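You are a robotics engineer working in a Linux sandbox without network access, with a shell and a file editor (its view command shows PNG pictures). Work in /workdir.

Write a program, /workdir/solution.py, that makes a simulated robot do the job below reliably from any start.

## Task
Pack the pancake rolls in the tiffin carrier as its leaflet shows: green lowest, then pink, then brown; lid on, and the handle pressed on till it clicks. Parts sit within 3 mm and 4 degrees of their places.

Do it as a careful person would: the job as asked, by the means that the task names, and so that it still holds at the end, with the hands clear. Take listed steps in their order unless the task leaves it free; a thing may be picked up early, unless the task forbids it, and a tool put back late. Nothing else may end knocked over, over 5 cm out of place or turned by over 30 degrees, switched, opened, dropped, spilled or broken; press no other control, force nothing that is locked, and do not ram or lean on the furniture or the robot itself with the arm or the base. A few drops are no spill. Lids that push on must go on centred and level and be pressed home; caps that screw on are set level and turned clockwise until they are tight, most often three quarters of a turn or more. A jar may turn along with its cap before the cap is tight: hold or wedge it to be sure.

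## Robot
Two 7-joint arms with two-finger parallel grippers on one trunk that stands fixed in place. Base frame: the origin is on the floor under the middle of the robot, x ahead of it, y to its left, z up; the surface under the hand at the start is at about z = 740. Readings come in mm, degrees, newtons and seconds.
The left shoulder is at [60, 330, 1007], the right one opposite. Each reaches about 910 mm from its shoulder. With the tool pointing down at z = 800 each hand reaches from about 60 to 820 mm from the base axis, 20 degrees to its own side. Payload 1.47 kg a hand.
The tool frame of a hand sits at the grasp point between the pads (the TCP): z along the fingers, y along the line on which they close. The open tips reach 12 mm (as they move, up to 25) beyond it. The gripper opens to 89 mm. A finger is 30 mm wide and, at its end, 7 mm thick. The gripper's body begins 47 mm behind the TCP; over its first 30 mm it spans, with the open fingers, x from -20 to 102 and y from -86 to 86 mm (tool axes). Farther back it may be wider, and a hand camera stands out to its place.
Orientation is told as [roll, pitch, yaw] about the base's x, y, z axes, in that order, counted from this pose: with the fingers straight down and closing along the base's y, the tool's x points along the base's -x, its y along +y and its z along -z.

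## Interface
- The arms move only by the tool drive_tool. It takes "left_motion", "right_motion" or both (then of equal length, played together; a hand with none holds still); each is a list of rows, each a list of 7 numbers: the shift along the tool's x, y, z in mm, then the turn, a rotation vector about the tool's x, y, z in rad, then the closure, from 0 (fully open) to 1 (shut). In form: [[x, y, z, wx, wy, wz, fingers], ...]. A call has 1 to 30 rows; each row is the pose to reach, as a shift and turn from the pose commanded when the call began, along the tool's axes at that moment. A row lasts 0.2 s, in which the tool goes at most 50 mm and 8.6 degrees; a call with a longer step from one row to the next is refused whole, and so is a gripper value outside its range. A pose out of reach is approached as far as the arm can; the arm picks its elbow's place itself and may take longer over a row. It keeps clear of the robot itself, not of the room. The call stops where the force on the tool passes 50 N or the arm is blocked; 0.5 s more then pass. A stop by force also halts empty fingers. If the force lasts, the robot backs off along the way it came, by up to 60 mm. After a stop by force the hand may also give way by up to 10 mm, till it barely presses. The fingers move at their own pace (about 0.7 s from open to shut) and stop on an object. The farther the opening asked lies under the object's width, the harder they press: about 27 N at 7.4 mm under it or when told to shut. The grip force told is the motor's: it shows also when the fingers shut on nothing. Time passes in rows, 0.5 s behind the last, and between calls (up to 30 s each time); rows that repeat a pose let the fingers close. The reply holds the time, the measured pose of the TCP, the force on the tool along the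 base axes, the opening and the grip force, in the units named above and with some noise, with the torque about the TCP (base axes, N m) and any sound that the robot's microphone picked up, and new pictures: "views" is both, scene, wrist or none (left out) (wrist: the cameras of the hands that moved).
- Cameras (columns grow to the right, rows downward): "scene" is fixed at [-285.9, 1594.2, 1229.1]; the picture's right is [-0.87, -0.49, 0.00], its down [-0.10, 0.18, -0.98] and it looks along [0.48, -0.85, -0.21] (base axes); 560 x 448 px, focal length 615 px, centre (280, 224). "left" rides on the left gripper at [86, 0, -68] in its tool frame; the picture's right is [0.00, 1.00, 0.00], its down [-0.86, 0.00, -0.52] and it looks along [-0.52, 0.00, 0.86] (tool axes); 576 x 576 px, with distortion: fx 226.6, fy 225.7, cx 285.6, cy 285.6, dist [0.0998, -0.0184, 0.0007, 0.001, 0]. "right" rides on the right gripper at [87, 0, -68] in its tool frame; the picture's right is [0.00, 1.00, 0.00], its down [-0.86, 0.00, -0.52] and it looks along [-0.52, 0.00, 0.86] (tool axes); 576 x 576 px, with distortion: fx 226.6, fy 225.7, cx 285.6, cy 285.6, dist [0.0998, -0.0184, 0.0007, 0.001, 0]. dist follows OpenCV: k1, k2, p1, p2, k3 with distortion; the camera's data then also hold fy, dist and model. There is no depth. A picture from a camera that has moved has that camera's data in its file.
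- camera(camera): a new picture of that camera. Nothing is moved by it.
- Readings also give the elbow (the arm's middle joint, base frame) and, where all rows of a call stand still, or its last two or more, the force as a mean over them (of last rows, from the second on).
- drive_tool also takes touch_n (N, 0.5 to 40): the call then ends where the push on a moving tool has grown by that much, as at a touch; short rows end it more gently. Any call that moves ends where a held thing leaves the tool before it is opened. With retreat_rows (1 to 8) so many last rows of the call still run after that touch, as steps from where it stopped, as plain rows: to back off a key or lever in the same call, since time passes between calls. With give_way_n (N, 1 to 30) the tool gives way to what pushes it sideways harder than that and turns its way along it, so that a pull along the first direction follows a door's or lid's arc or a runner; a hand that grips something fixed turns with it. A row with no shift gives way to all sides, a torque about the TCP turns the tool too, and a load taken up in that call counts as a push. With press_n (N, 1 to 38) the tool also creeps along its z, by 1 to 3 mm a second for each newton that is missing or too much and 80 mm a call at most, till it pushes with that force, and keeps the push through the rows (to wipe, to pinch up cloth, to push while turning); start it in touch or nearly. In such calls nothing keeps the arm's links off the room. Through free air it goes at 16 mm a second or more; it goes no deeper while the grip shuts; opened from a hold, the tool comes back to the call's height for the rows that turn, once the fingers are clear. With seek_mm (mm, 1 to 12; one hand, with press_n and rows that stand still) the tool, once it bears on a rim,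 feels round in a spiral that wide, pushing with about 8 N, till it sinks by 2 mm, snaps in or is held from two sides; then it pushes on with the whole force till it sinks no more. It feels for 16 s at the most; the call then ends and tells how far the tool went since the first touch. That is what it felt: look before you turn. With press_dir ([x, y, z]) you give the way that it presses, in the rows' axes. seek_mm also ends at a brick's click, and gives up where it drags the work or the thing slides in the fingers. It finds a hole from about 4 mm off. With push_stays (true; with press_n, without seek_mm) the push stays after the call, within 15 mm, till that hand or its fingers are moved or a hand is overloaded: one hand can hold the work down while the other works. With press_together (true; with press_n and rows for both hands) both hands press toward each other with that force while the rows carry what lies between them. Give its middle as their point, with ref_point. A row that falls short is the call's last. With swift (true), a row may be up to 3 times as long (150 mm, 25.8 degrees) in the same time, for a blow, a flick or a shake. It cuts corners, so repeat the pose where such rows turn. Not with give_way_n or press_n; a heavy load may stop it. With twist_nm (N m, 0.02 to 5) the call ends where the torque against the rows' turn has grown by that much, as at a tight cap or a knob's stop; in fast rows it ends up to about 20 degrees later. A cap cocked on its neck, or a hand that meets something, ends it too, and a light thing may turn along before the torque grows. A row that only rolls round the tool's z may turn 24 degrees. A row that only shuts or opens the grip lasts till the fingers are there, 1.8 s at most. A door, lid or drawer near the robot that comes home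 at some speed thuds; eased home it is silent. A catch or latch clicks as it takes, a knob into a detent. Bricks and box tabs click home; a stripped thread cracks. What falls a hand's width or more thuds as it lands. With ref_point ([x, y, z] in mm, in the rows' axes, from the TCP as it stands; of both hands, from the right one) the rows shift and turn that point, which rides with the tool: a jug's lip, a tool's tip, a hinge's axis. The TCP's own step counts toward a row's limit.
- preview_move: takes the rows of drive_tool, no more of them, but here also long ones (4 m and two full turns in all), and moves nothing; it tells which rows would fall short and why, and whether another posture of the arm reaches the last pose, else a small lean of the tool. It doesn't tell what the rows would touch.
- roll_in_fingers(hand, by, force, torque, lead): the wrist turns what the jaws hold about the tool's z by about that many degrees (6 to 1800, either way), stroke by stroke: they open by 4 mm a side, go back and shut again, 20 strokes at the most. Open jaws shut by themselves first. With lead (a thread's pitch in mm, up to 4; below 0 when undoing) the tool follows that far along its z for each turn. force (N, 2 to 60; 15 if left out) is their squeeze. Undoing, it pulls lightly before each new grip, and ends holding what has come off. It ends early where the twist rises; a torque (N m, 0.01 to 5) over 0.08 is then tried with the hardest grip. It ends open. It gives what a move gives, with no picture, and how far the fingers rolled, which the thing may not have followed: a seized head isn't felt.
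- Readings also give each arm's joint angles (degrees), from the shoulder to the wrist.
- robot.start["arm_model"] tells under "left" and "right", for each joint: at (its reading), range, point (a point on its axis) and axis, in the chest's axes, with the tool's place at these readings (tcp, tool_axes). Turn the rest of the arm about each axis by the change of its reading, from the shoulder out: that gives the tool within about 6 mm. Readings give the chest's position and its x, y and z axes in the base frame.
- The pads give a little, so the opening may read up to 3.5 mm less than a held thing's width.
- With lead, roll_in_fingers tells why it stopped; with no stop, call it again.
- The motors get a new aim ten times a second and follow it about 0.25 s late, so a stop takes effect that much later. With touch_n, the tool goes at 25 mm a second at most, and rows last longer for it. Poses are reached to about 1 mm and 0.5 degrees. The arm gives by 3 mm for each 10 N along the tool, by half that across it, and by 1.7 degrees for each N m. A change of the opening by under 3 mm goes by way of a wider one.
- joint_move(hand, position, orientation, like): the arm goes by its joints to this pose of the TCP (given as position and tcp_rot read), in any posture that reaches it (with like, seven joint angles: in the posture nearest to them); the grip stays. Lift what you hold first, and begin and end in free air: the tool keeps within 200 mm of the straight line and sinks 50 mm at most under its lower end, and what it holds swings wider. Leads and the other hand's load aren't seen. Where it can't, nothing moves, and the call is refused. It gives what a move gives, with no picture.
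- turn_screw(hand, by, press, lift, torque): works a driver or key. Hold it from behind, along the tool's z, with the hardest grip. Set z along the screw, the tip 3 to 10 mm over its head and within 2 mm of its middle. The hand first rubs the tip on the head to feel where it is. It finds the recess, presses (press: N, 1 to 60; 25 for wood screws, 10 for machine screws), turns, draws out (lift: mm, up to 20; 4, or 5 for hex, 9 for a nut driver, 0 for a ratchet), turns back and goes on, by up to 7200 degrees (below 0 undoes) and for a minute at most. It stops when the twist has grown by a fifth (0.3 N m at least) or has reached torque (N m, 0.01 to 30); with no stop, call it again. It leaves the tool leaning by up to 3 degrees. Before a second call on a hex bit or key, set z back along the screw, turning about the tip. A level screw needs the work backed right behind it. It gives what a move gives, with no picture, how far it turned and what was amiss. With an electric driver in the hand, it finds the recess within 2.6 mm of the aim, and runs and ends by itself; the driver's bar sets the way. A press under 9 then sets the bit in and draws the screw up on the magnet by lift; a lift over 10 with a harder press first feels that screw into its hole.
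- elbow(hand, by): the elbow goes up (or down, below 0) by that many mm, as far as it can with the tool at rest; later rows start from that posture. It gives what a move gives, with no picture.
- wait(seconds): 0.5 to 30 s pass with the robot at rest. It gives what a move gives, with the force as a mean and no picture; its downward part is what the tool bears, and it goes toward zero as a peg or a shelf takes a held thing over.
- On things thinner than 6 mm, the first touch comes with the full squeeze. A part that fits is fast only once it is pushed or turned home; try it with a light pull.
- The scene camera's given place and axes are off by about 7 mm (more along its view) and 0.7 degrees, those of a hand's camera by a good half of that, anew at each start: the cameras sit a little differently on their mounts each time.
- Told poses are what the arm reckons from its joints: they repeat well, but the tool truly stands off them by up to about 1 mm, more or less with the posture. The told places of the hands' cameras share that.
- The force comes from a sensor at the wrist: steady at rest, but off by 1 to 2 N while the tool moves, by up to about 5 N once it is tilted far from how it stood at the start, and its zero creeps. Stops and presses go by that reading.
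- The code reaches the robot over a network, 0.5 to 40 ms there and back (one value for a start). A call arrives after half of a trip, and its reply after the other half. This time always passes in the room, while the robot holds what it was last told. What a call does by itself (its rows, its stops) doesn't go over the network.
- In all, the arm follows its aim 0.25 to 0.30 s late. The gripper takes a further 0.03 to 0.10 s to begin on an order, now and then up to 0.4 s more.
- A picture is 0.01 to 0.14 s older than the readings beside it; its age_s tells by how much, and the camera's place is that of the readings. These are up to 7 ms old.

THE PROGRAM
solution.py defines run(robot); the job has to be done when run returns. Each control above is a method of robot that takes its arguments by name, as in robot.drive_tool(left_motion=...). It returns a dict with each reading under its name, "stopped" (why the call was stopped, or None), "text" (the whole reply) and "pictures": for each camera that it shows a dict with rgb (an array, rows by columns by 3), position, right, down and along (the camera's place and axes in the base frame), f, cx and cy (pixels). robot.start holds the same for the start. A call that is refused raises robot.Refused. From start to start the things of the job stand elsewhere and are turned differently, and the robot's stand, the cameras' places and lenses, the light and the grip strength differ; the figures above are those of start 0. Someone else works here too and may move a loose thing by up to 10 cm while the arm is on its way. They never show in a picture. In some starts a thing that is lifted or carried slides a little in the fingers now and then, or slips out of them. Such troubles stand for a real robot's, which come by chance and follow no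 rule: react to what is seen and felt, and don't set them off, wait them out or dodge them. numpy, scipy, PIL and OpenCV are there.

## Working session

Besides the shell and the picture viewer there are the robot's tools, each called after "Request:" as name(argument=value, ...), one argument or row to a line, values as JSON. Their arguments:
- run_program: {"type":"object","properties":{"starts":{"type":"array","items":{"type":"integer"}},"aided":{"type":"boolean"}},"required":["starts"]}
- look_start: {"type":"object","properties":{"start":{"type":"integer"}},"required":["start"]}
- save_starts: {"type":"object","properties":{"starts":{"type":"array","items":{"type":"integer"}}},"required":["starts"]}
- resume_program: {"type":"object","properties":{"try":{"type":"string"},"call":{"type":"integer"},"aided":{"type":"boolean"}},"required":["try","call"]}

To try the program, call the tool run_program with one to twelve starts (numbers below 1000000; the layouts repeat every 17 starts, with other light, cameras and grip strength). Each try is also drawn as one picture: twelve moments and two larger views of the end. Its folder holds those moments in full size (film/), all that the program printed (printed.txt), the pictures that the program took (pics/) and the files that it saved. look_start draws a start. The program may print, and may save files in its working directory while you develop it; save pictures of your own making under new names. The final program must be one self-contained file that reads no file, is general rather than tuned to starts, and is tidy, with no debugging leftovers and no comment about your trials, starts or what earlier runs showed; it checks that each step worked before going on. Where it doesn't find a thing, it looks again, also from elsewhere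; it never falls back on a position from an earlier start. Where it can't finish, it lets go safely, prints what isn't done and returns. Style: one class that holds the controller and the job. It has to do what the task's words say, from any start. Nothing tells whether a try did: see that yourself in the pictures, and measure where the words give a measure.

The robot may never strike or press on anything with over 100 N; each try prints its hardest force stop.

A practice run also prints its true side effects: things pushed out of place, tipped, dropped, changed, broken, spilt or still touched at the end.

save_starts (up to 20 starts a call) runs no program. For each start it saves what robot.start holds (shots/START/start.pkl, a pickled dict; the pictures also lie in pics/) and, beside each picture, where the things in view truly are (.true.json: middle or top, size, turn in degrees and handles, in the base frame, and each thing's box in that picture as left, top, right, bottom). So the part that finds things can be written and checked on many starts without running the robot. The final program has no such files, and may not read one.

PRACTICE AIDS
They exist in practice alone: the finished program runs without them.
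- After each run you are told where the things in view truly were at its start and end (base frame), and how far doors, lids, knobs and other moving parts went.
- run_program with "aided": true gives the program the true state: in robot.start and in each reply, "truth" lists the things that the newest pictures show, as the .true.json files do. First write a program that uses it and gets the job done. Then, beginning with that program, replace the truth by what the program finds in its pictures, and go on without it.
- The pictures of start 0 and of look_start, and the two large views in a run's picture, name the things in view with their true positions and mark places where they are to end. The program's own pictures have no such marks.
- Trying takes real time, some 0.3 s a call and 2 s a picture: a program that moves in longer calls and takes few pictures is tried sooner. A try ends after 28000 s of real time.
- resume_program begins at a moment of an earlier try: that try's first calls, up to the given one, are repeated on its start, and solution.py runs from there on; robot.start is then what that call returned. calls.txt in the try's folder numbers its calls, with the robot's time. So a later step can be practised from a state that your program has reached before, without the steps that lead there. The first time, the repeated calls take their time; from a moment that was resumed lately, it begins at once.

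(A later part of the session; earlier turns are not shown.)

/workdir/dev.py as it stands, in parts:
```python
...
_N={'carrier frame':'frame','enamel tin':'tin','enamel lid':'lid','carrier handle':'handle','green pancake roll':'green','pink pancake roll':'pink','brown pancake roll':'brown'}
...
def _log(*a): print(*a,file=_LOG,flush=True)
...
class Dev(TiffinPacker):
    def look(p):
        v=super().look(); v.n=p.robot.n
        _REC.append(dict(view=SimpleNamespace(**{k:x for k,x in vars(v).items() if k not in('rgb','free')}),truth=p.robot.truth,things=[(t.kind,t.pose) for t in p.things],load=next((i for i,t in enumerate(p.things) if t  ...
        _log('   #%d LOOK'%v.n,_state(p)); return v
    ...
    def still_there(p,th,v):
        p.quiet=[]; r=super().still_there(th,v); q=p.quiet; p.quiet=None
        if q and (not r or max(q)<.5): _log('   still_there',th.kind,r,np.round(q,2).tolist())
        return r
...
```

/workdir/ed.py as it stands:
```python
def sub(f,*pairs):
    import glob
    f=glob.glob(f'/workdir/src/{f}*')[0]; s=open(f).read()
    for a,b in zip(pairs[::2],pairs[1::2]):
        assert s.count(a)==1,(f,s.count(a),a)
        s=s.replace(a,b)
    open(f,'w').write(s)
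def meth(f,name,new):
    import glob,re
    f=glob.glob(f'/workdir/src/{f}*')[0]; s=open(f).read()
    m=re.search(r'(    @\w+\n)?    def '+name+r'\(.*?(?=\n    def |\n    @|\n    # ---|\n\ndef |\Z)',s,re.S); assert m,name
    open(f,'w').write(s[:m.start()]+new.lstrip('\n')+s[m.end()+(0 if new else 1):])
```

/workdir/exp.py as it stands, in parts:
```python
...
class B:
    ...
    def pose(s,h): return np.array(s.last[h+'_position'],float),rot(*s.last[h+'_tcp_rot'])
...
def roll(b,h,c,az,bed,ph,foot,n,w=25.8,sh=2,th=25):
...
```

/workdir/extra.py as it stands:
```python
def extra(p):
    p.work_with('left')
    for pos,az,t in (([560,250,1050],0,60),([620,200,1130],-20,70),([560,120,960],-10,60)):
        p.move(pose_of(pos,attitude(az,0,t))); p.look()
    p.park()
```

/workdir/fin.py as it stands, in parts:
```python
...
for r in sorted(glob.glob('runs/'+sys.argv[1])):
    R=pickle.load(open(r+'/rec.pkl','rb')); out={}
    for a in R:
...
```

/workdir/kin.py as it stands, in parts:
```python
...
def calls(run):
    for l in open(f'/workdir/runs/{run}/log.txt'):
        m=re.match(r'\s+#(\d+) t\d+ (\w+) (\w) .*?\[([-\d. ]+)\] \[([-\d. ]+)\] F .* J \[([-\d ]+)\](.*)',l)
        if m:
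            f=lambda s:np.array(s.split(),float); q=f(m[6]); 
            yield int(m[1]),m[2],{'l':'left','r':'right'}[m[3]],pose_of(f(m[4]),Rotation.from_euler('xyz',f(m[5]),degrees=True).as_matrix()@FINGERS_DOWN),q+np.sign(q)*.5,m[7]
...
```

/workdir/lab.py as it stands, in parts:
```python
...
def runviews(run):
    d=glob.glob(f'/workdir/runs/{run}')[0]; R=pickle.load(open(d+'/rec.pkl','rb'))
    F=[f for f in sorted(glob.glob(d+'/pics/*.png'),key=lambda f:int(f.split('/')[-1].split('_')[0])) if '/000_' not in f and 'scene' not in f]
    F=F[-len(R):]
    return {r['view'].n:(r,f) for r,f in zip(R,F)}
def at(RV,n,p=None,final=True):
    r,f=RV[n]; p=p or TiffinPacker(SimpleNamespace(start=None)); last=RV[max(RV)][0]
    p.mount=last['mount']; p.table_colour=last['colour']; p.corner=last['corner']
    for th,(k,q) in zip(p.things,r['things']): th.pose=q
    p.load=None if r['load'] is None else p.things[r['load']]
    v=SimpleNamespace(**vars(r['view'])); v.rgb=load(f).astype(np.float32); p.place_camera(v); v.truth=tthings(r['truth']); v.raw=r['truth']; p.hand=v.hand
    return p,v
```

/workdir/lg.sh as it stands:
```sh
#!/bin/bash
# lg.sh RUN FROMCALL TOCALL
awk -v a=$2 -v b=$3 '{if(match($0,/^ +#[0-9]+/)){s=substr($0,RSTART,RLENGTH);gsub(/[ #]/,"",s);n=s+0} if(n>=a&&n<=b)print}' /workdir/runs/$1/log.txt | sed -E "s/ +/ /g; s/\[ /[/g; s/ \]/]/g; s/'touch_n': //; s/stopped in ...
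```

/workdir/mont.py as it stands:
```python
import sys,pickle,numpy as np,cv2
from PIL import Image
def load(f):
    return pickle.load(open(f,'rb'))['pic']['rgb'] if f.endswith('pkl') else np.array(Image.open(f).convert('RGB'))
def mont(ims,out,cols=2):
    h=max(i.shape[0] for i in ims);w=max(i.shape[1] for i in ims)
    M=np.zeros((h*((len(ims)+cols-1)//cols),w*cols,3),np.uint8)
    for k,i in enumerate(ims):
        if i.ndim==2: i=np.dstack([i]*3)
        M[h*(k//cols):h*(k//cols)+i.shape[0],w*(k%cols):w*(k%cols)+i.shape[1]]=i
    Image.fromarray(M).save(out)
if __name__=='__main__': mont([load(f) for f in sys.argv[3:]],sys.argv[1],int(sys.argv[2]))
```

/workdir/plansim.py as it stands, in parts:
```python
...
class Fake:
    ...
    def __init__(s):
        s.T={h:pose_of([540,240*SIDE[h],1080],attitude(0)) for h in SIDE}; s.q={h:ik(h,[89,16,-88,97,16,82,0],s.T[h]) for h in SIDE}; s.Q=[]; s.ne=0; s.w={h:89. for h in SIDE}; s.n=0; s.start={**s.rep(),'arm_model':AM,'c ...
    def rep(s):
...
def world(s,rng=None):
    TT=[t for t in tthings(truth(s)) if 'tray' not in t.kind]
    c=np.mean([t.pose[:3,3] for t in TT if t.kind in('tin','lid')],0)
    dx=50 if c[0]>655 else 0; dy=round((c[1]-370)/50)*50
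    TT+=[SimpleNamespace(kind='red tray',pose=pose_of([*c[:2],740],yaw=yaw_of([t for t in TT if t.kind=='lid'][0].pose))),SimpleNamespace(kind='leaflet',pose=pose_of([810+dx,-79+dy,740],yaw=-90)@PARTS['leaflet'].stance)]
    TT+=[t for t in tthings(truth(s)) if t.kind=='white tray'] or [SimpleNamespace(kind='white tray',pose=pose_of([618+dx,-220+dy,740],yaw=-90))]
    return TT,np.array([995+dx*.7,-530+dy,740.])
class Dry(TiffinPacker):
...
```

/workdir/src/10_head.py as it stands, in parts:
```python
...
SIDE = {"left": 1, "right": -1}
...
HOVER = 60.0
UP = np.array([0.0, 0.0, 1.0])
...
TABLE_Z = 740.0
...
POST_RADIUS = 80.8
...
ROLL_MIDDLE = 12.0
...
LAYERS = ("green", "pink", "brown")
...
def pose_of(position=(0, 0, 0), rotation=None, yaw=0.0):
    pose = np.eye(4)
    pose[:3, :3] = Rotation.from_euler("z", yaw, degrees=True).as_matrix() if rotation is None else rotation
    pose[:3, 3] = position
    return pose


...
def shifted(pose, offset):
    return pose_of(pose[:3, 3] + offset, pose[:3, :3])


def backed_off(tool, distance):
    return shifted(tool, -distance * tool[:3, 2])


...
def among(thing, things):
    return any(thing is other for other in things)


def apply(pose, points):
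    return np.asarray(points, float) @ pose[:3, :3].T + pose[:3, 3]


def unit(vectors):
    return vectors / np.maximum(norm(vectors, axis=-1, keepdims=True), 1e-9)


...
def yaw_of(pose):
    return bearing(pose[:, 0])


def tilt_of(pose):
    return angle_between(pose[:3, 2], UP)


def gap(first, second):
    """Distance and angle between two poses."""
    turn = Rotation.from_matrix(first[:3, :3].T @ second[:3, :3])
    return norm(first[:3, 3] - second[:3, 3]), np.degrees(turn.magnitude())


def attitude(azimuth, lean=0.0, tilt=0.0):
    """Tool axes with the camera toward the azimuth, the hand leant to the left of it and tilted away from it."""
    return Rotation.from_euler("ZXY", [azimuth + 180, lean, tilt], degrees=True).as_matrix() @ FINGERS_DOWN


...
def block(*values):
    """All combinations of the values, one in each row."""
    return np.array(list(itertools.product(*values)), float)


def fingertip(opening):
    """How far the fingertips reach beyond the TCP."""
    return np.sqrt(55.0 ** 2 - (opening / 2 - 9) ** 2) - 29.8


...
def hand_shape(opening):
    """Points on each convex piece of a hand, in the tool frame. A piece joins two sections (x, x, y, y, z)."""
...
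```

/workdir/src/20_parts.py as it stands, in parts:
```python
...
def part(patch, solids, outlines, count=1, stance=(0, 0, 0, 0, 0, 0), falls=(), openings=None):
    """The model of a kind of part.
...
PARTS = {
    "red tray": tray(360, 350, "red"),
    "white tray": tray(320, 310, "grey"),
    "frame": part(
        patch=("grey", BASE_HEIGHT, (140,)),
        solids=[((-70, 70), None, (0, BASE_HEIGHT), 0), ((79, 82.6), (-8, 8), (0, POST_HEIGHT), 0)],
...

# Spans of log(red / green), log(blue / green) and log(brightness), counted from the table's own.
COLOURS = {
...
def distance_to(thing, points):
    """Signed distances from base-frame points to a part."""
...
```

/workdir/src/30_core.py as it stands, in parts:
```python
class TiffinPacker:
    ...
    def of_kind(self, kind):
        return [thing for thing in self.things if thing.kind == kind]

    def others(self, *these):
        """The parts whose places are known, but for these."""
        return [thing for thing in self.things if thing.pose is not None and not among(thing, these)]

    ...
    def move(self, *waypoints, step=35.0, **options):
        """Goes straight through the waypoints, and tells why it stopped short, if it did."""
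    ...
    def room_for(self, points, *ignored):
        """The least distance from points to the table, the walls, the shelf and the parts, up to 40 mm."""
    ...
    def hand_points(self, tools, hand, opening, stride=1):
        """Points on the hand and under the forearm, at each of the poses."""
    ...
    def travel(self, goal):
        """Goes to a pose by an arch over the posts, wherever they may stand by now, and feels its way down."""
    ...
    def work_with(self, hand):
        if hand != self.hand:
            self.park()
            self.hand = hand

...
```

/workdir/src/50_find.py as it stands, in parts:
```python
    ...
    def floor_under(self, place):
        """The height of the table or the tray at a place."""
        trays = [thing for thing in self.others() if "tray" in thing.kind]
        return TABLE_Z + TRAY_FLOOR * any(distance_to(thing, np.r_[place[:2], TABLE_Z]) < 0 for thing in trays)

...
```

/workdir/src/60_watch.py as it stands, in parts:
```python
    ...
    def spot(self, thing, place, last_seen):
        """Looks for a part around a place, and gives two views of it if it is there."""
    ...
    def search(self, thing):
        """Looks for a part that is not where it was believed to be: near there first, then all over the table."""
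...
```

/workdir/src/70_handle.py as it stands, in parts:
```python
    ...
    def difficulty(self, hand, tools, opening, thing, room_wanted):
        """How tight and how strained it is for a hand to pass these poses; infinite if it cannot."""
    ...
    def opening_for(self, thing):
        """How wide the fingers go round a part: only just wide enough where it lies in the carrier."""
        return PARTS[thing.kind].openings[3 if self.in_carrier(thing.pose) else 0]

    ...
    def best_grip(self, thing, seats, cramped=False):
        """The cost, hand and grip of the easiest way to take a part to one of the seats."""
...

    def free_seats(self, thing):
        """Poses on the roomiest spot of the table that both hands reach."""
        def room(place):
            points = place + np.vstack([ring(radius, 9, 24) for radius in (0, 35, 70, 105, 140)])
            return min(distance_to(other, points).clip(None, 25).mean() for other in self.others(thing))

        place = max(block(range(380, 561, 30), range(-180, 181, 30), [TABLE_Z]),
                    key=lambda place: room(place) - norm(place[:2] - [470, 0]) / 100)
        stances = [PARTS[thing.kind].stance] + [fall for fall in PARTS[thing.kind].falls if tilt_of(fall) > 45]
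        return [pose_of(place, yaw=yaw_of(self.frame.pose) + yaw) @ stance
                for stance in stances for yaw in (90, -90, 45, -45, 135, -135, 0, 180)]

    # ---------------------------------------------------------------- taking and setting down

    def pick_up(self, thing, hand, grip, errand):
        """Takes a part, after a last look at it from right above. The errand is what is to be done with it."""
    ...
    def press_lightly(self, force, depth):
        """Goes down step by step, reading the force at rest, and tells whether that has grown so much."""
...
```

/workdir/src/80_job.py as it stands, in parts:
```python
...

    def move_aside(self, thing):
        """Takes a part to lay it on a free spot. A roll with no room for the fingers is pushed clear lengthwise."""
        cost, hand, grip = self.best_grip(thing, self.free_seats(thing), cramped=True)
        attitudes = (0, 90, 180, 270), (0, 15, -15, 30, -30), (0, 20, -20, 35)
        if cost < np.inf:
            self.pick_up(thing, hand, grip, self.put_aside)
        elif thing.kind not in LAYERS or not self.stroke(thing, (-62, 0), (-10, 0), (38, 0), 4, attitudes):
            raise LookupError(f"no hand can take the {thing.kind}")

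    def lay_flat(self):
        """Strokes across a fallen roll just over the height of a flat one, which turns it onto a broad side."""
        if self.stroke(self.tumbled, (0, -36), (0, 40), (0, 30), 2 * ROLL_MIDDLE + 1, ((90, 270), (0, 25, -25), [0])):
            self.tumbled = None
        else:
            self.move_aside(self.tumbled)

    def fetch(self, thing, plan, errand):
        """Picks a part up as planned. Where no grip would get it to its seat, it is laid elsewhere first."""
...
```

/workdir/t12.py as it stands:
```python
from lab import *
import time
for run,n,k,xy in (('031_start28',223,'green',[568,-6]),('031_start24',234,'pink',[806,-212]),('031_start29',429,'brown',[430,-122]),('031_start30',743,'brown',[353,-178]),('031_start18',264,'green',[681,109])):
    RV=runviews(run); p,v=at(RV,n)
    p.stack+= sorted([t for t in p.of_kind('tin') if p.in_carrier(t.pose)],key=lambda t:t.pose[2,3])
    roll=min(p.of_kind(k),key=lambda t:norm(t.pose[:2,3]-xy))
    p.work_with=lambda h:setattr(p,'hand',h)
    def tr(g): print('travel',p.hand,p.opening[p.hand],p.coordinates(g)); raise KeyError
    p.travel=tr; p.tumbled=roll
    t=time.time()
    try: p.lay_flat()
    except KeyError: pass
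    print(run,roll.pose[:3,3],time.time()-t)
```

```bash
cd /workdir && export OMP_NUM_THREADS=1 OPENBLAS_NUM_THREADS=1; python - <<'EOF'
from ed import *
meth('70','stroke','''
    def stroke(self, roll, strokes):
        """Draws the shut fingertips past a roll by the handiest of the strokes. Tells whether one has room."""
        def plan(hand, sign, x, y, azimuth, lean, tilt):
            axes = attitude(yaw_of(ground) + azimuth, lean, tilt)
            tips = np.vstack(hand_shape(0).fingers[:2]) @ axes.T
            first = pose_of(apply(ground, [x * sign, y * sign, 0]) - [*tips.mean(axis=0)[:2], tips[:, 2].min()], axes)
            way = ground[:3, :3] @ strokes.way * sign
            tools = [first, shifted(first, HOVER * UP)]
            tools += [shifted(first, strokes.height * UP + way * share) for share in (0.33, 0.67, 1)]
            free = self.room_for(np.vstack([core + unit(way) * travel for travel in (18, 35)]), roll) > 7
            cost = 2 * norm(axes[:2, 2]) + self.difficulty(hand, tools, 0, roll, 2.0) if free else np.inf
            return cost, hand, first, way

        ground = pose_of(np.r_[roll.pose[:2, 3], self.floor_under(roll.pose[:3, 3])], yaw=yaw_of(roll.pose))
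        core = apply(ground, block(range(-24, 25, 8), [0], [ROLL_MIDDLE]))
        plans = [plan(hand, sign, *start) for hand in SIDE for sign in (1, -1) for start in strokes.starts]
        cost, hand, first, way = min(plans, key=lambda plan: plan[0])
        if cost == np.inf:
            return False
        self.work_with(hand)
        self.opening[hand] = 0
        self.travel(shifted(first, HOVER * UP))
        if not self.still_there(roll, self.look()):
            self.search(roll)
            raise RuntimeError(f"the {roll.kind} has been moved")
        drop = ground[2, 3] - self.floor_under(first[:3, 3])
        if not self.move(shifted(first, (3 - drop) * UP), step=5, touch_n=3) and self.press_lightly(force=1, depth=9):
            raised = shifted(self.tool, (drop + strokes.height) * UP)
            self.move(raised, step=10)
            self.move(shifted(raised, way), step=3, touch_n=5)
        self.move(shifted(self.tool, 30 * UP), step=10)
        self.search(roll)
        return True
''')
meth('80','move_aside','''
    def move_aside(self, thing):
        """Takes a part to lay it on a free spot. A roll with no room for the fingers is pushed clear first."""
        cost, hand, grip = self.best_grip(thing, self.free_seats(thing), cramped=True)
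        if cost < np.inf:
            self.pick_up(thing, hand, grip, self.put_aside)
        elif thing.kind not in LAYERS or not self.stroke(thing, PUSHING):
            raise LookupError(f"no hand can take the {thing.kind}")
''')
meth('80','lay_flat','''
    def lay_flat(self):
        """Turns a roll that has fallen onto a broad side, where there is room for that."""
        if self.stroke(self.tumbled, FLATTENING):
            self.tumbled = None
        else:
            self.move_aside(self.tumbled)
''')
sub('20','''# Spans of log(red''','''# Strokes of the shut fingertips in a roll's frame: their way, their height, and where and how they may start.
# One pushes a roll along. The other passes just over a flat roll, and turns any other till it is flat.
PUSHING = SimpleNamespace(way=(50, 0, 0), height=4, starts=block(
    [-60], (0, 7, -7), (0, 90, 180, 270), (0, 15, -15, 30, -30), (0, 20, 40)))
FLATTENING = SimpleNamespace(way=(0, 76, 0), height=2 * ROLL_MIDDLE + 1, starts=block(
    [0], [-36], (90, 270), (0, 25, -25), [0]))

# Spans of log(red''')
EOF
python t12.py
```

```text
travel right 0 [597.25 -43.21 827.85 -37.98 -15.    40.  ]
031_start28 [568.7   -6.26 752.  ] 6.861853837966919
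travel right 36 [ 786.1  -229.05  833.56   93.23   15.     12.  ]
031_start24 [ 805.93 -211.59  756.  ] 1.9444513320922852
travel right 36 [ 428.09 -106.54  832.29  -80.      0.     12.  ]
031_start29 [ 430.92 -122.61  751.99] 7.025996685028076
travel right 0 [ 330.6  -207.63  824.91   38.    -25.      0.  ]
031_start30 [ 353.   -177.82  752.  ] 0.06042146682739258
travel left 29.2 [661.28 107.21 845.65   7.22   0.03  14.4 ]
031_start18 [680.78 109.64 766.1 ] 3.9562973976135254
```

```bash
cd /workdir && export OMP_NUM_THREADS=1 OPENBLAS_NUM_THREADS=1; cat > x3.py <<'EOF'

def tstate(p,roll):
    c=[t for t in p.robot.truth if _N.get(t['name'])==roll.kind]
    t=min(c,key=lambda t:norm(t['centre']-roll.pose[:3,3])); return t['centre'],t['yaw'],t['tilt']
_st=Dev.stroke
def _stroke(p,roll,s):
    r=_st(p,roll,s); _log('@ stroke',s.way,r,tstate(p,roll) if r else ''); return r
Dev.stroke=_stroke
def before(p):
    p.tumbled=roll=min([t for t in p.others() if t.kind in LAYERS],key=lambda t:norm(t.pose[:2,3]-XY))
    for _ in range(8):
        try:
            if p.load: p.errand()
            elif p.tumbled: p.lay_flat()
        except RuntimeError as e: print(e)
    # roll it over by a low stroke, then flatten it again
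    for d in (33,41,48,55):
        p.stroke(roll,SimpleNamespace(way=(0,d,0),height=22,starts=FLATTENING.starts))
        p.stroke(roll,FLATTENING)
    raise LookupError('x')
XY=[568,-6]
EOF
python resume.py 031_start28 223 x3.py; sed -n 221,224p runs/031_start28/calls.txt
```

```text
221 425.0 s camera
222 426.7 s drive_tool
223 426.7 s camera
224 438.7 s drive_tool
```

Request:
resume_program(
  try="031_start28",
  call=223,
  aided=true,
)

```text
start 28: the program ran to its end; ended at 550 s after 24 calls; force stops 0; side effects: none; picture: runs/039_start28/film.png
truly, at the start (base frame, mm): carrier frame middle [608.0, 70.0, 830.0], turned -90.0 degrees; enamel tin middle [543.0, 280.0, 766.0], turned -135.0 degrees; green pancake roll middle [497.0, -138.0, 756.0], turned 51.0 degrees; green pancake roll middle [710.0, -319.0, 756.0], turned -74.0 degrees; green pancake roll middle [641.0, -182.0, 756.0], turned 147.0 degrees; enamel tin middle [543.0, 460.0, 766.0], turned -135.0 degrees; pink pancake roll middle [401.0, 26.0, 752.0], turned -163.0 degrees; pink pancake roll middle [554.0, -312.0, 756.0], turned 35.0 degrees; pink pancake roll middle [625.0, -248.0, 756.0], turned 2.0 degrees; enamel tin middle [717.0, 280.0, 766.0], turned -135.0 degrees; brown pancake roll middle [385.0, -231.0, 752.0], turned 116.0 degrees; brown pancake roll middle [739.0, 119.0, 752.0], turned -22.0 degrees; brown pancake roll middle [584.0, -45.0, 752.0], turned 0.0 degrees; enamel lid middle [717.0, 460.0, 762.0], turned -90.0 degrees; carrier handle middle [745.0, -62.0, 776.0], turned -107.0 degrees; white parts tray middle [618.0, -220.0, 746.0], turned -90.0 degrees
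truly, at the end (base frame, mm): carrier frame middle [609.0, 68.0, 830.0], turned -88.0 degrees; enamel tin middle [609.0, 68.0, 767.0], turned 92.0 degrees; green pancake roll middle [607.0, 109.0, 761.0], turned 2.0 degrees; green pancake roll middle [710.0, -319.0, 756.0], turned -74.0 degrees; green pancake roll middle [568.0, -7.0, 752.0], turned 143.0 degrees; enamel tin middle [543.0, 460.0, 766.0], turned -135.0 degrees; pink pancake roll middle [395.0, 26.0, 752.0], turned -162.0 degrees; pink pancake roll middle [554.0, -312.0, 756.0], turned 35.0 degrees; pink pancake roll middle [625.0, -248.0, 756.0], turned 2.0 degrees; enamel tin middle [717.0, 280.0, 766.0], turned -135.0 degrees; brown pancake roll middle [385.0, -231.0, 752.0], turned 116.0 degrees; brown pancake roll middle [739.0, 119.0, 752.0], turned -22.0 degrees; brown pancake roll middle [470.0, 27.0, 752.0], turned -3.0 degrees; enamel lid middle [717.0, 460.0, 762.0], turned -90.0 degrees; carrier handle middle [745.0, -62.0, 776.0], turned -107.0 degrees; red parts tray middle [630.0, 370.0, 746.0], turned -90.0 degrees
the hand was stopped on its way
the hand was stopped on its way
the hand was stopped on its way
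the hand was stopped on its way
the hand was stopped on its way
the hand was stopped on its way
the hand was stopped on its way
the hand was stopped on its way
Not done: tin, green, tin, pink, tin, brown, lid, handle (x).
```

```bash
cd /workdir; ./lg.sh 039_start28 220 250 220 | head -40
```

```text
 #224 t437 l 12 [338.9 359.6 1047.2] [0 0.3 179.9] F [0.3 0.1 0.7] w 24.8 0.0 J [136 45 -154 137 17 85 -26] 
 #225 t439 r 9 [533 -124 981.1] [-12.6 29.3 145] F [0.1 0.4 0] w 0.0 20.7 J [121 45 -101 129 43 38 30] 
 #226 t440 elbow r 0 {'by': 42.94903631991038} [533.3 -123.2 981.4] [-12.8 29.3 145.1] F [0.2 0.4 0.2] w 0.0 21.0 J [127 31 -102 131 21 31 45] 
 #227 t442 r 4 [597.4 -42.4 959.8] [-19.4 38.5 129.6] F [-0.1 0 0.5] w 0.0 21.0 J [104 49 -80 112 24 32 66] 
 #228 t443 elbow r 0 {'by': 44.799889587137066} [597.4 -42.9 960] [-19.4 38.5 129.6] F [-0.1 0.8 -0.1] w 0.0 20.6 J [100 36 -72 113 -2 29 84] 
 #229 t447 r 7 {3} [597.6 -43 876.3] [-19.6 38.4 129.6] F [-1 0.5 0.3] w 0.0 20.6 J [93 43 -63 116 1 19 87] ['TOUCH5']
!! stroke RuntimeError('the hand was stopped on its way')
> lay_flat 
> stroke green 
@ stroke (0, 76, 0) False 
> move_aside green 
> stroke green 
 #230 t456 r 5 [597.9 -43.3 960.3] [-18.9 38.7 130] F [-0.2 0.4 0.5] w 0.0 20.3 J [99 36 -72 113 -1 29 83] 
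 #231 t460 r 7 {3} [596.6 -42.3 875] [-19.2 38.2 129.9] F [-0.5 0.6 0.2] w 0.0 20.0 J [93 43 -63 116 1 19 86] ['TOUCH5']
!! stroke RuntimeError('the hand was stopped on its way')
> lay_flat 
> stroke green 
@ stroke (0, 76, 0) False 
> move_aside green 
> stroke green 
 #232 t468 r 5 [597.4 -43.6 960] [-19.2 38.2 129.9] F [0 0.3 0] w 0.0 20.7 J [100 36 -72 113 -1 29 83] 
 #233 t473 r 7 {3} [597.7 -43.2 876.3] [-19.2 38.2 129.8] F [-0.4 0.7 0.1] w 0.0 20.5 J [93 43 -63 116 2 19 86] ['TOUCH5']
!! stroke RuntimeError('the hand was stopped on its way')
> lay_flat 
> stroke green 
@ stroke (0, 76, 0) False 
> move_aside green 
> stroke green 
 #234 t482 r 5 [596.5 -43.2 960.4] [-19.1 38.7 129.6] F [-0.1 0.3 0.3] w 0.0 20.6 J [100 37 -73 113 -1 29 84] 
 #235 t487 r 7 {3} [597 -42.7 875.4] [-19.3 38.7 129.5] F [-0.1 0.1 0.3] w 0.0 21.0 J [94 44 -64 116 2 19 87] ['TOUCH5']
!! stroke RuntimeError('the hand was stopped on its way')
> lay_flat 
> stroke green 
@ stroke (0, 76, 0) False 
> move_aside green 
> stroke green 
 #236 t495 r 5 [597.3 -44.2 959.9] [-19.8 38.1 129.4] F [-0.2 0.4 0.3] w 0.0 20.3 J [100 36 -73 114 -1 28 83] 
 #237 t499 r 7 {3} [597.5 -42.7 875.2] [-19.3 38.2 129.9] F [-0.2 0.4 0.2] w 0.0 20.6 J [93 44 -63 116 2 19 86] ['TOUCH5']
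!! stroke RuntimeError('the hand was stopped on its way')
> lay_flat 
```

View /workdir/runs/039_start28/film.png

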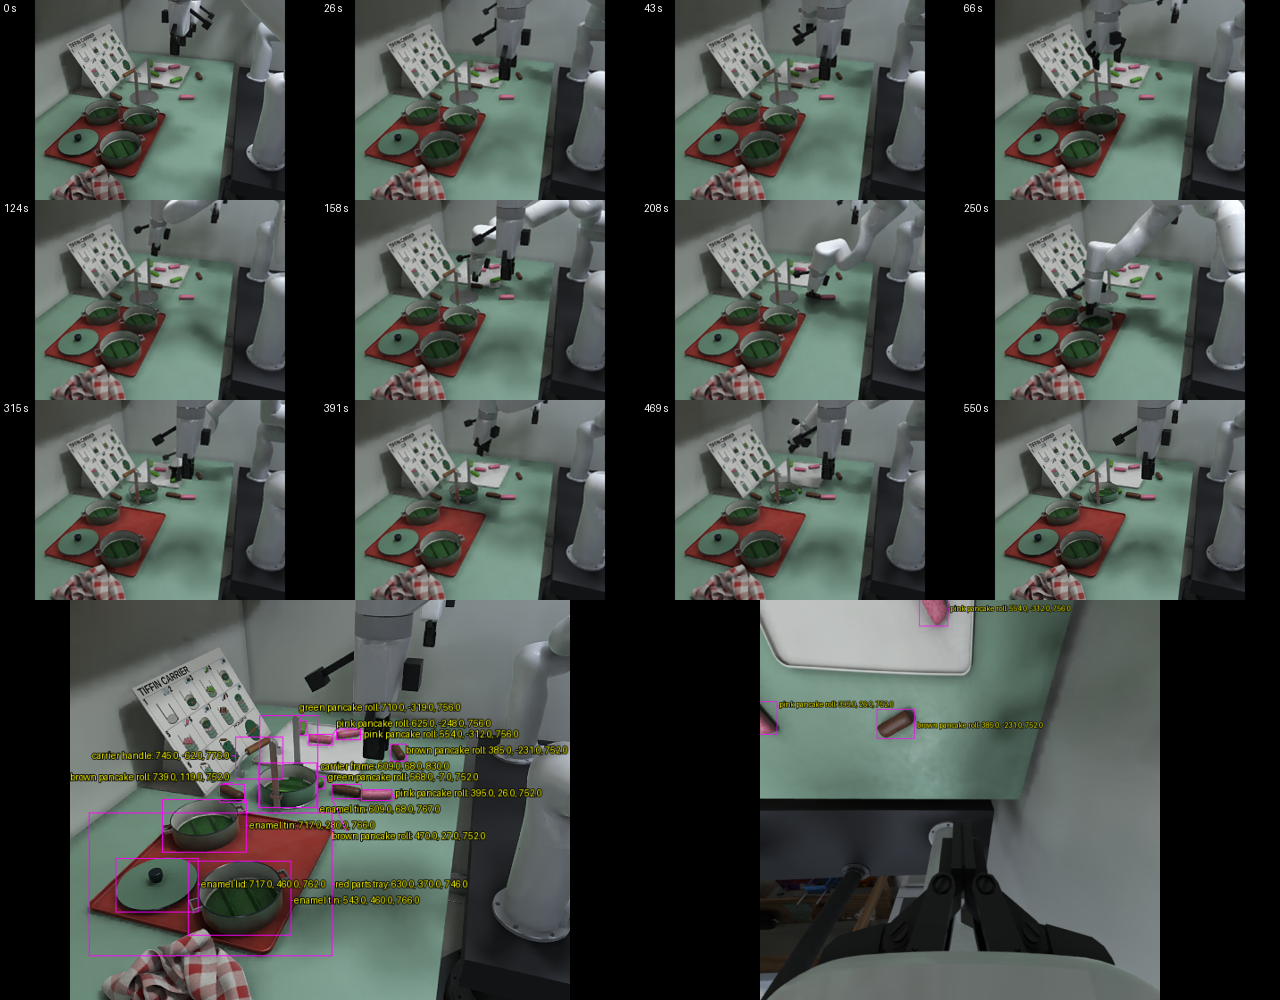

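```bash
cd /workdir && export OMP_NUM_THREADS=1 OPENBLAS_NUM_THREADS=1; python - <<'EOF'
from lab import *
RV=runviews('031_start28'); p,v=at(RV,223); self=p; p.hand='right'
for z in range(940,820,-8):
    t=pose_of([597.3,-43.2,z],attitude(-38,-15,40))
    P=p.hand_points([t],'right',0); d=distance_to(p.frame,P)
    print(z,'%.1f %.1f'%(d.min(),distance_to(p.frame,p.hand_points([t],'right',0,3)).min()),apply(inv(t),P[d.argmin()]),apply(inv(t),apply(p.frame.pose,[80.8,0,180])),apply(inv(t),apply(p.frame.pose,[-80.8,0,180])))
print(len(hand_shape(0).points))
EOF
```

```text
940 17.5 18.6 [-15.5   -7.     9.13] [-122.86 -147.96  -25.91] [-24.63 -25.97  13.86]
932 15.8 15.8 [ -9.   -13.5    6.66] [-117.9  -150.03  -31.83] [-19.66 -28.04   7.95]
924 13.7 15.3 [ -9.   -13.5   -0.14] [-112.93 -152.1   -37.75] [-14.69 -30.11   2.03]
916 12.7 14.0 [-15.   -17.5  -17.54] [-107.96 -154.17  -43.67] [ -9.73 -32.18  -3.89]
908 11.0 13.4 [ -7.5  -17.5  -17.54] [-103.   -156.24  -49.59] [ -4.76 -34.25  -9.81]
900 10.4 10.4 [  0.   -26.25 -29.54] [ -98.03 -158.31  -55.51] [  0.21 -36.32 -15.73]
892 7.2 7.2 [  0.   -26.25 -29.54] [ -93.06 -160.38  -61.42] [  5.17 -38.39 -21.65]
884 2.3 5.4 [  6.   -34.5  -34.54] [ -88.09 -162.45  -67.34] [ 10.14 -40.46 -27.57]
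876 2.0 5.4 [  6.   -34.5  -34.54] [ -83.13 -164.52  -73.26] [ 15.11 -42.53 -33.49]
868 2.0 5.4 [  6.   -34.5  -34.54] [ -78.16 -166.59  -79.18] [ 20.07 -44.6  -39.41]
860 2.0 5.4 [  6.   -34.5  -34.54] [ -73.19 -168.67  -85.1 ] [ 25.04 -46.67 -45.33]
852 2.0 5.4 [  6.   -34.5  -34.54] [ -68.23 -170.74  -91.02] [ 30.01 -48.74 -51.25]
844 2.0 5.4 [  6.   -34.5  -34.54] [ -63.26 -172.81  -96.94] [ 34.98 -50.81 -57.17]
836 2.0 5.4 [  6.   -34.5  -34.54] [ -58.29 -174.88 -102.86] [ 39.94 -52.88 -63.09]
828 2.0 5.4 [  6.   -34.5  -34.54] [ -53.33 -176.95 -108.78] [ 44.91 -54.95 -69.01]
1508
```

```bash
cd /workdir && export OMP_NUM_THREADS=1 OPENBLAS_NUM_THREADS=1; cat > clr.py <<'EOF'
from kin import *
import os
def dense(opening):
    y, tip = opening / 2, fingertip(opening)
    P=[((-15, 15, y + 3, y + 17.5, tip - 42), (-15, 15, 13, 28, -70)),((-6, 6, y + 10, y + 18, tip - 49), (-6, 6, y + 20, y + 51, tip - 69)),((-6, 6, y + 20, y + 51, tip - 69), (-6, 6, 40, 55, -80))]
    out=[]
    for a,b in P:
        u,v,w=block(np.linspace(0,1,3),np.linspace(0,1,12),np.linspace(0,1,20)).T
        x0,x1,y0,y1,z=(np.array(a)+np.outer(w,np.subtract(b,a))).T
        q=np.c_[x0+u*(x1-x0),y0+v*(y1-y0),z]; out+=[q,q*[1,-1,1]]
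    return np.vstack(out+[hand_shape(opening).points])
R=[]
for r in sorted(glob.glob('runs/'+sys.argv[1])):
    rec=pickle.load(open(r+'/rec.pkl','rb')); W={int(m[1]):float(m[2]) for m in re.finditer(r'#(\d+) t.* w ([\d.]+) ',open(r+'/log.txt').read())}
    for n,k,h,T,q,ex in calls(os.path.basename(r)):
        if T[2,3]>900: continue
        f=[t for a in rec if a['view'].n<n for t in a['truth'] if t['name']=='carrier frame']
        if not f or norm(T[:2,3]-f[-1]['centre'][:2])>130: continue
        fr=SimpleNamespace(kind='frame',pose=pose_of([*f[-1]['centre'][:2],740],yaw=f[-1]['yaw']))
        P=dense(round(W[n])); P=P[P[:,2]<-10]; d=distance_to(fr,apply(T,P))
        if d.min()<6: R.append((round(d.min(),1),r[-2:],n,h[0],P[d.argmin()].round().tolist(),'TOUCH' if 'force on the tool' in ex else ''))
for x in sorted(R)[:45]: print(*x)
EOF
python clr.py '031*'
```

```text
-0.5 30 264 r [6.0, -62.0, -44.0] 
-0.2 30 170 r [6.0, -62.0, -44.0] TOUCH
-0.1 30 665 r [6.0, 53.0, -37.0] 
0.1 30 184 r [6.0, -62.0, -44.0] TOUCH
0.1 30 219 r [6.0, -55.0, -38.0] 
0.2 30 515 r [6.0, -64.0, -44.0] TOUCH
0.3 30 316 r [6.0, 55.0, -38.0] 
0.4 30 196 r [6.0, -62.0, -44.0] TOUCH
0.4 30 606 r [6.0, -60.0, -43.0] 
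0.4 30 664 r [6.0, 54.0, -38.0] 
0.5 30 159 r [6.0, -62.0, -44.0] TOUCH
0.6 30 147 r [6.0, -57.0, -41.0] TOUCH
0.6 30 207 r [6.0, -62.0, -44.0] TOUCH
0.7 30 315 r [6.0, 54.0, -39.0] 
1.0 18 324 l [6.0, -57.0, -41.0] 
1.1 18 282 l [6.0, -59.0, -42.0] 
1.1 30 218 r [6.0, -56.0, -40.0] 
1.9 27 207 l [28.0, -52.0, -52.0] 
1.9 28 84 r [29.0, 0.0, -64.0] TOUCH
2.0 28 95 l [28.0, -13.0, -52.0] 
2.0 30 604 r [6.0, -59.0, -42.0] 
2.0 30 605 r [6.0, -59.0, -42.0] 
2.1 28 96 l [28.0, -13.0, -52.0] 
2.3 20 121 r [6.0, -55.0, -38.0] 
2.3 30 262 r [6.0, -62.0, -44.0] 
2.3 30 263 r [6.0, -62.0, -44.0] 
2.3 30 400 r [-24.0, 52.0, -52.0] TOUCH
2.5 24 391 l [6.0, -45.0, -33.0] 
2.5 30 599 r [6.0, -59.0, -42.0] 
2.6 30 600 r [6.0, -59.0, -42.0] 
2.6 30 601 r [6.0, -59.0, -42.0] 
2.6 30 603 r [6.0, -59.0, -42.0] 
2.7 30 602 r [6.0, -59.0, -42.0] 
2.7 30 799 l [-6.0, -46.0, -34.0] 
2.8 20 120 r [6.0, -55.0, -39.0] 
2.8 28 75 l [29.0, 0.0, -64.0] TOUCH
2.8 28 97 l [28.0, -13.0, -52.0] 
2.8 30 255 r [6.0, -62.0, -44.0] 
2.8 30 256 r [6.0, -62.0, -44.0] 
2.8 30 257 r [6.0, -62.0, -44.0] 
2.8 30 258 r [6.0, -62.0, -44.0] 
2.8 30 261 r [6.0, -62.0, -44.0] 
2.8 32 438 l [6.0, -45.0, -33.0] 
2.9 30 260 r [6.0, -62.0, -44.0] 
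3.4 18 321 l [6.0, -59.0, -42.0] 
```

```bash
cd /workdir && export OMP_NUM_THREADS=1 OPENBLAS_NUM_THREADS=1; python - <<'EOF'
from ed import *
sub('70','''            tools = [first, shifted(first, HOVER * UP)]
            tools += [shifted(first, strokes.height * UP + way * share) for share in (0.33, 0.67, 1)]
            free = self.room_for(np.vstack([core + unit(way) * travel for travel in (18, 35)]), roll) > 7
            cost = 2 * norm(axes[:2, 2]) + self.difficulty(hand, tools, 0, roll, 2.0) if free else np.inf
            return cost, hand, first, way
''','''            cost = self.difficulty(hand, [first, shifted(first, HOVER * UP)], 0, None, 3.0)
            if cost == np.inf or self.room_for(np.vstack([core + unit(way) * far for far in (18, 35)]), roll) < 7:
                return np.inf, hand, first, way
            tools = [shifted(first, strokes.height * UP + way * share) for share in (0.33, 0.67, 1)]
            cost += self.difficulty(hand, tools, 0, roll, 3.0) + self.repeats(hand, first) + 2 * norm(axes[:2, 2])
            return cost, hand, first, way
''','''        self.opening[hand] = 0
''','''        self.opening[hand] = 0
        self.attempts[hand].append(first)
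''')
meth('70','taking','''
    def repeats(self, hand, tool):
        """How often a hand has already gone for about this pose."""
        return sum(norm((tool - tried)[:3, 3]) < 25 and gap(tool, tried)[1] < 20 for tried in self.attempts[hand])

    def taking(self, thing, hand, grip):
        """The difficulty of taking a part. It grows with each earlier attempt of the same sort."""
        tool = thing.pose @ grip
        tools = [tool, backed_off(tool, 20), backed_off(tool, HOVER), shifted(tool, HOVER * UP)]
        return self.repeats(hand, tool) + self.difficulty(hand, tools, self.opening_for(thing), thing, 2.0)
''')
sub('20','''[-60], (0, 7, -7), (0, 90, 180, 270), (0, 15, -15, 30, -30), (0, 20, 40)))''','''(-55, -62), (6, -6), (0, 90, 180, 270), (0, 15, -15, 30, -30), (-15, 0, 20, 40)))''')
meth('70','free_seats','''
    def free_seats(self, thing):
        """Poses on the roomiest spot of the table that both hands reach."""
        def room(place):
            nearest = min(distance_to(other, place + 9 * UP) for other in self.others(thing))
            return min(nearest, norm(place - self.frame.pose[:3, 3]) - POST_RADIUS - 20, 110)

        place = max(block(range(350, 601, 10), range(-200, 201, 10), [TABLE_Z]),
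                    key=lambda place: room(place) - norm(place[:2] - [470, 0]) / 10)
        stances = [PARTS[thing.kind].stance] + [fall for fall in PARTS[thing.kind].falls if tilt_of(fall) > 45]
        return [pose_of(place, yaw=yaw_of(self.frame.pose) + yaw) @ stance
                for stance in stances for yaw in (90, -90, 45, -45, 135, -135, 0, 180)]
''')
sub('70','''        def room(place):
            nearest = min(distance_to(other, place + 9 * UP) for other in self.others(thing))
            return min(nearest, norm(place - self.frame.pose[:3, 3]) - POST_RADIUS - 20, 110)

        place = max(block(range(350, 601, 10), range(-200, 201, 10), [TABLE_Z]),
                    key=lambda place: room(place) - norm(place[:2] - [470, 0]) / 10)
''','''        places = block(range(370, 601, 10), range(-200, 201, 10), [TABLE_Z])
        room = np.min([distance_to(other, places + 9 * UP) - 30 * among(other, self.stack)
                       for other in self.others(thing)], axis=0)
        place = places[np.argmax(room.clip(None, 110) - norm(places[:, :2] - [470, 0], axis=1) / 8)]
''')
EOF
python t12.py; python - <<'EOF'
from plansim import *
for s in range(17):
    p=Dry(Fake()); p.things,p.corner=world(s); p.frame=p.of_kind('frame')[0]; p.stack=[p.frame]
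    out=[]
    for k in ('green','handle','tin'):
        th=p.of_kind(k)[0]; S=p.free_seats(th); out.append('%.1f'%p.best_grip(th,S)[0])
    print(s,p.frame.pose[:2,3],S[0][:2,3],'%.0f'%min(distance_to(o,S[0][:3,3]+9*UP) for o in p.others()),out)
EOF
```

```text
0 [485.  60.] [370. 200.] 85 ['1.0', '3.4', '0.0']
1 [652. 112.] [370. 200.] 110 ['0.2', '0.8', '0.0']
2 [587.  65.] [ 370. -120.] 93 ['0.7', '0.2', '0.0']
3 [614.  63.] [370. 170.] 87 ['0.1', 'inf', '0.0']
4 [655. 120.] [390. -10.] 114 ['0.1', '0.4', '0.0']
5 [638. 110.] [410. 140.] 110 ['0.1', '0.9', '0.0']
6 [448.  41.] [370. 200.] 107 ['1.2', 'inf', '0.0']
7 [657. 108.] [390. 140.] 109 ['0.1', '1.8', '0.0']
8 [609.  61.] [370. 120.] 110 ['0.8', '0.7', '0.0']
9 [680.  54.] [460.  50.] 110 ['0.1', '0.1', '0.0']
10 [723.  63.] [400. -40.] 114 ['0.1', '0.2', '0.0']
11 [608.  70.] [370. 140.] 99 ['0.9', '1.1', '0.0']
12 [608.  70.] [370. 140.] 95 ['0.5', '1.1', '0.0']
13 [416. -36.] [600.   0.] 85 ['0.1', '0.0', '0.0']
14 [595.  41.] [370. 170.] 87 ['0.2', '3.4', '0.0']
15 [655.   6.] [410.  40.] 112 ['0.2', '0.2', '0.0']
16 [744.  51.] [410. -10.] 112 ['0.1', '0.4', '0.0']Traceback (most recent call last):
  File "/workdir/t12.py", line 11, in <module>
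    try: p.lay_flat()
         ~~~~~~~~~~^^
  File "<string>", line 1388, in lay_flat
  File "<string>", line 1381, in move_aside
LookupError: no hand can take the green
```

```bash
cd /workdir && export OMP_NUM_THREADS=1 OPENBLAS_NUM_THREADS=1; python - <<'EOF'
from ed import *
meth('70','free_seats','''
    def free_seats(self, thing):
        """Poses for a part on the roomiest spots of the table, the best first."""
        def room(points):
            return np.min([distance_to(other, points) - 30 * (other is self.frame) for other in self.others(thing)], 0)

        bands = [block(range(370, 601, 10), range(y, y + 121, 10), [TABLE_Z]) for y in (-190, -60, 70)]
        scores = [room(band + 9 * UP).clip(None, 110) - norm(band[:, :2] - [470, 0], axis=1) / 8 for band in bands]
        places = [bands[index][scores[index].argmax()] for index in np.argsort(-np.max(scores, axis=1))]
        model = PARTS[thing.kind]
        stances = [model.stance] + [fall for fall in model.falls if tilt_of(fall) > 45]
        seats = [pose_of(place, yaw=yaw_of(self.frame.pose) + yaw) @ stance
                 for stance in stances for place in places for yaw in (90, -90, 45, -45, 135, -135, 0, 180)]
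        return [seat for seat in seats if room(apply(seat, model.skin)).min() > 10] or seats[:8]
''')
sub('20','''(-55, -62), (6, -6),''','''(-56, -62), (0, 7, -7),''')
sub('70','''[first, shifted(first, HOVER * UP)], 0, None, 3.0)''','''[first, shifted(first, HOVER * UP)], 0, None, 2.0)''')
EOF
python t12.py; python - <<'EOF'
from plansim import *
for s in range(17):
    p=Dry(Fake()); p.things,p.corner=world(s); p.frame=p.of_kind('frame')[0]; p.stack=[p.frame]
    out=[]
    for k in ('green','handle','tin'):
        t0=time.time(); th=p.of_kind(k)[0]; S=p.free_seats(th); out.append('%d %.1f t%.0f'%(len(S),p.best_grip(th,S,True)[0],time.time()-t0))
    print(s,p.frame.pose[:2,3],S[0][:2,3],'%.0f'%min(distance_to(o,S[0][:3,3]+9*UP) for o in p.others()),out)
EOF
```

```text
travel right 0 [598.83 -44.44 827.85 -37.98 -15.    40.  ]
031_start28 [568.7   -6.26 752.  ] 8.770462989807129
travel right 36 [ 786.1  -229.05  833.56   93.23   15.     12.  ]
031_start24 [ 805.93 -211.59  756.  ] 2.2042338848114014
travel right 36 [ 428.09 -106.54  832.29  -80.      0.     12.  ]
031_start29 [ 430.92 -122.61  751.99] 5.8581836223602295
travel right 0 [ 387.34 -163.3   824.91   38.    -25.      0.  ]
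031_start30 [ 353.   -177.82  752.  ] 0.05115461349487305
travel left 29.2 [661.28 107.21 845.65   7.22   0.03  14.4 ]
031_start18 [680.78 109.64 766.1 ] 3.800560474395752
0 [485.  60.] [400. -80.] 62 ['24 1.0 t3', '6 3.4 t1', '8 0.0 t0']
1 [652. 112.] [370. 190.] 104 ['24 0.1 t5', '34 0.2 t1', '16 0.0 t0']
2 [587.  65.] [ 370. -120.] 93 ['16 0.7 t4', '26 0.2 t1', '16 0.0 t0']
3 [614.  63.] [370. 170.] 87 ['24 0.1 t6', '12 0.0 t1', '8 0.0 t0']
4 [655. 120.] [390. -10.] 114 ['24 0.1 t8', '72 0.4 t1', '24 0.0 t0']
5 [638. 110.] [410. 140.] 110 ['24 0.1 t5', '62 0.0 t1', '16 0.0 t0']
6 [448.  41.] [370. 190.] 98 ['20 0.1 t4', '8 inf t1', '8 0.0 t0']
7 [657. 108.] [390. 140.] 109 ['24 0.1 t5', '28 1.0 t1', '8 0.0 t0']
8 [609.  61.] [370. 120.] 110 ['24 0.7 t3', '52 0.1 t1', '24 0.0 t0']
9 [680.  54.] [460.  50.] 110 ['16 0.1 t6', '48 0.1 t1', '16 0.0 t0']
10 [723.  63.] [400. -40.] 114 ['24 0.1 t4', '72 0.2 t1', '24 0.0 t0']
11 [608.  70.] [370. 140.] 99 ['24 0.7 t5', '42 0.2 t1', '16 0.0 t0']
12 [608.  70.] [370. 140.] 95 ['16 0.1 t3', '30 0.1 t1', '16 0.0 t0']
13 [416. -36.] [600.   0.] 85 ['24 0.2 t3', '18 0.0 t1', '10 0.0 t0']
14 [595.  41.] [370. 170.] 87 ['24 0.2 t4', '16 0.1 t1', '16 0.0 t0']
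15 [655.   6.] [410.  40.] 112 ['24 0.2 t4', '58 0.2 t1', '16 0.0 t0']
16 [744.  51.] [410. -10.] 112 ['24 0.1 t5', '72 0.4 t1', '24 0.0 t0']
```

```bash
cd /workdir && export OMP_NUM_THREADS=1 OPENBLAS_NUM_THREADS=1; python - <<'EOF'
from ed import *
meth('70','stroke','''
    def stroke(self, roll, strokes):
        """Draws the shut fingertips past a roll by the handiest of the strokes. Tells whether one has room."""
        def plan(hand, sign, x, y, z, azimuth, lean, tilt):
            axes = attitude(yaw_of(ground) + azimuth, lean, tilt)
            tips = np.vstack(hand_shape(0).fingers[:2]) @ axes.T
            first = pose_of(apply(ground, [x * sign, y * sign, z]) - [*tips.mean(axis=0)[:2], tips[:, 2].min()], axes)
            way = ground[:3, :3] @ strokes.way * sign
            cost = self.difficulty(hand, [first, shifted(first, HOVER * UP)], 0, None, 2.0)
            if cost == np.inf or self.room_for(np.vstack([core + unit(way) * far for far in (18, 35)]), roll) < 7:
                return np.inf, hand, first, way
            tools = [shifted(first, strokes.rise * UP + way * share) for share in (0.33, 0.67, 1)]
            cost += self.difficulty(hand, tools, 0, roll, 3.0) + self.repeats(hand, first) + 2 * norm(axes[:2, 2])
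            return cost, hand, first, way

        ground = pose_of(np.r_[roll.pose[:2, 3], self.floor_under(roll.pose[:3, 3])], yaw=yaw_of(roll.pose))
        core = apply(ground, block(range(-24, 25, 8), [0], [ROLL_MIDDLE]))
        plans = [plan(hand, sign, *start) for hand in SIDE for sign in (1, -1) for start in strokes.starts]
        cost, hand, first, way = min(plans, key=lambda plan: plan[0])
        if cost == np.inf:
            return False
        self.work_with(hand)
        self.opening[hand] = 0
        self.attempts[hand].append(first)
        self.travel(shifted(first, HOVER * UP))
        if not self.still_there(roll, self.look()):
            self.search(roll)
            raise RuntimeError(f"the {roll.kind} has been moved")
        drop = ground[2, 3] - self.floor_under(first[:3, 3])
        clear = not self.move(shifted(first, bool(strokes.rise) * (3 - drop) * UP), step=5, touch_n=3)
        if clear and strokes.rise:
            clear = self.press_lightly(force=1, depth=9)
            self.move(shifted(self.tool, (drop + strokes.rise) * UP), step=10)
        if clear:
            self.move(shifted(self.tool, way), step=3, touch_n=5)
        self.move(shifted(self.tool, 30 * UP), step=10)
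        self.search(roll)
        return True
''')
s=open('src/20_parts.py').read()
a=s.index('# Strokes of the shut'); b=s.index('# Spans of log(red')
s=s[:a]+'''# Strokes of the shut fingertips in a roll's frame: the places and attitudes at which they may start, how far they rise
# after feeling the floor, and their way. One pushes a roll along. The other just clears a roll that lies flat, and turns
# any other till it does.
PUSHING = SimpleNamespace(
    starts=block((-57, -63), [0], [14], (0, 90, 180, 270), (0, 15, -15, 30, -30), (-15, 0, 20, 40)),
    rise=0, way=(50, 0, 0))
FLATTENING = SimpleNamespace(
    starts=block([0], [-36], [0], (90, 270), (0, 25, -25), [0]),
    rise=2 * ROLL_MIDDLE + 1, way=(0, 76, 0))

'''+s[b:]
open('src/20_parts.py','w').write(s)
EOF
python t12.py; sed -i 's/ik(h,\[89,16,-88,97,16,82,0\]/ik(h,[-91,-16,92,97,16,82,0]/' plansim.py; (python plansim.py 6 13 0 1 2 3 4 5 7 8 9 10 11 12 14 15 16 > /tmp/plansim.txt 2>&1 &) ; python resume.py 031_start28 223 x3.py
```

```text
travel right 0 [606.56 -50.39 838.43 -37.98 -30.     0.  ]
031_start28 [568.7   -6.26 752.  ] 7.8150763511657715
travel right 36 [ 786.1  -229.05  833.56   93.23   15.     12.  ]
031_start24 [ 805.93 -211.59  756.  ] 2.587897539138794
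travel right 36 [ 428.09 -106.54  832.29  -80.      0.     12.  ]
031_start29 [ 430.92 -122.61  751.99] 6.164568901062012
travel right 0 [ 387.34 -163.3   824.91   38.    -25.      0.  ]
031_start30 [ 353.   -177.82  752.  ] 0.0361027717590332
travel left 29.2 [661.28 107.21 845.65   7.22   0.03  14.4 ]
031_start18 [680.78 109.64 766.1 ] 2.797328472137451
```

Request:
resume_program(
  try="031_start28",
  call=223,
  aided=true,
)

```text
start 28: the program ran to its end; ended at 559 s after 51 calls; force stops 0; side effects: none; picture: runs/040_start28/film.png
truly, at the start (base frame, mm): carrier frame middle [608.0, 70.0, 830.0], turned -90.0 degrees; enamel tin middle [543.0, 280.0, 766.0], turned -135.0 degrees; green pancake roll middle [497.0, -138.0, 756.0], turned 51.0 degrees; green pancake roll middle [710.0, -319.0, 756.0], turned -74.0 degrees; green pancake roll middle [641.0, -182.0, 756.0], turned 147.0 degrees; enamel tin middle [543.0, 460.0, 766.0], turned -135.0 degrees; pink pancake roll middle [401.0, 26.0, 752.0], turned -163.0 degrees; pink pancake roll middle [554.0, -312.0, 756.0], turned 35.0 degrees; pink pancake roll middle [625.0, -248.0, 756.0], turned 2.0 degrees; enamel tin middle [717.0, 280.0, 766.0], turned -135.0 degrees; brown pancake roll middle [385.0, -231.0, 752.0], turned 116.0 degrees; brown pancake roll middle [739.0, 119.0, 752.0], turned -22.0 degrees; brown pancake roll middle [584.0, -45.0, 752.0], turned 0.0 degrees; enamel lid middle [717.0, 460.0, 762.0], turned -90.0 degrees; carrier handle middle [745.0, -62.0, 776.0], turned -107.0 degrees; white parts tray middle [618.0, -220.0, 746.0], turned -90.0 degrees
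truly, at the end (base frame, mm): carrier frame middle [608.0, 70.0, 830.0], turned -90.0 degrees; enamel tin middle [609.0, 71.0, 767.0], turned 90.0 degrees; green pancake roll middle [608.0, 112.0, 761.0], turned 0.0 degrees; green pancake roll middle [710.0, -319.0, 756.0], turned -74.0 degrees; green pancake roll middle [543.0, 14.0, 752.0], turned 147.0 degrees; enamel tin middle [543.0, 460.0, 766.0], turned -135.0 degrees; pink pancake roll middle [390.0, 26.0, 752.0], turned -162.0 degrees; pink pancake roll middle [554.0, -312.0, 756.0], turned 35.0 degrees; pink pancake roll middle [625.0, -248.0, 756.0], turned 2.0 degrees; enamel tin middle [717.0, 280.0, 766.0], turned -135.0 degrees; brown pancake roll middle [385.0, -231.0, 752.0], turned 116.0 degrees; brown pancake roll middle [739.0, 119.0, 752.0], turned -22.0 degrees; brown pancake roll middle [465.0, 32.0, 752.0], turned 7.0 degrees; enamel lid middle [717.0, 460.0, 762.0], turned -90.0 degrees; carrier handle middle [745.0, -62.0, 776.0], turned -107.0 degrees; red parts tray middle [630.0, 370.0, 746.0], turned -90.0 degrees
Not done: tin, green, tin, pink, tin, brown, lid, handle (no hand can take the green).
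```

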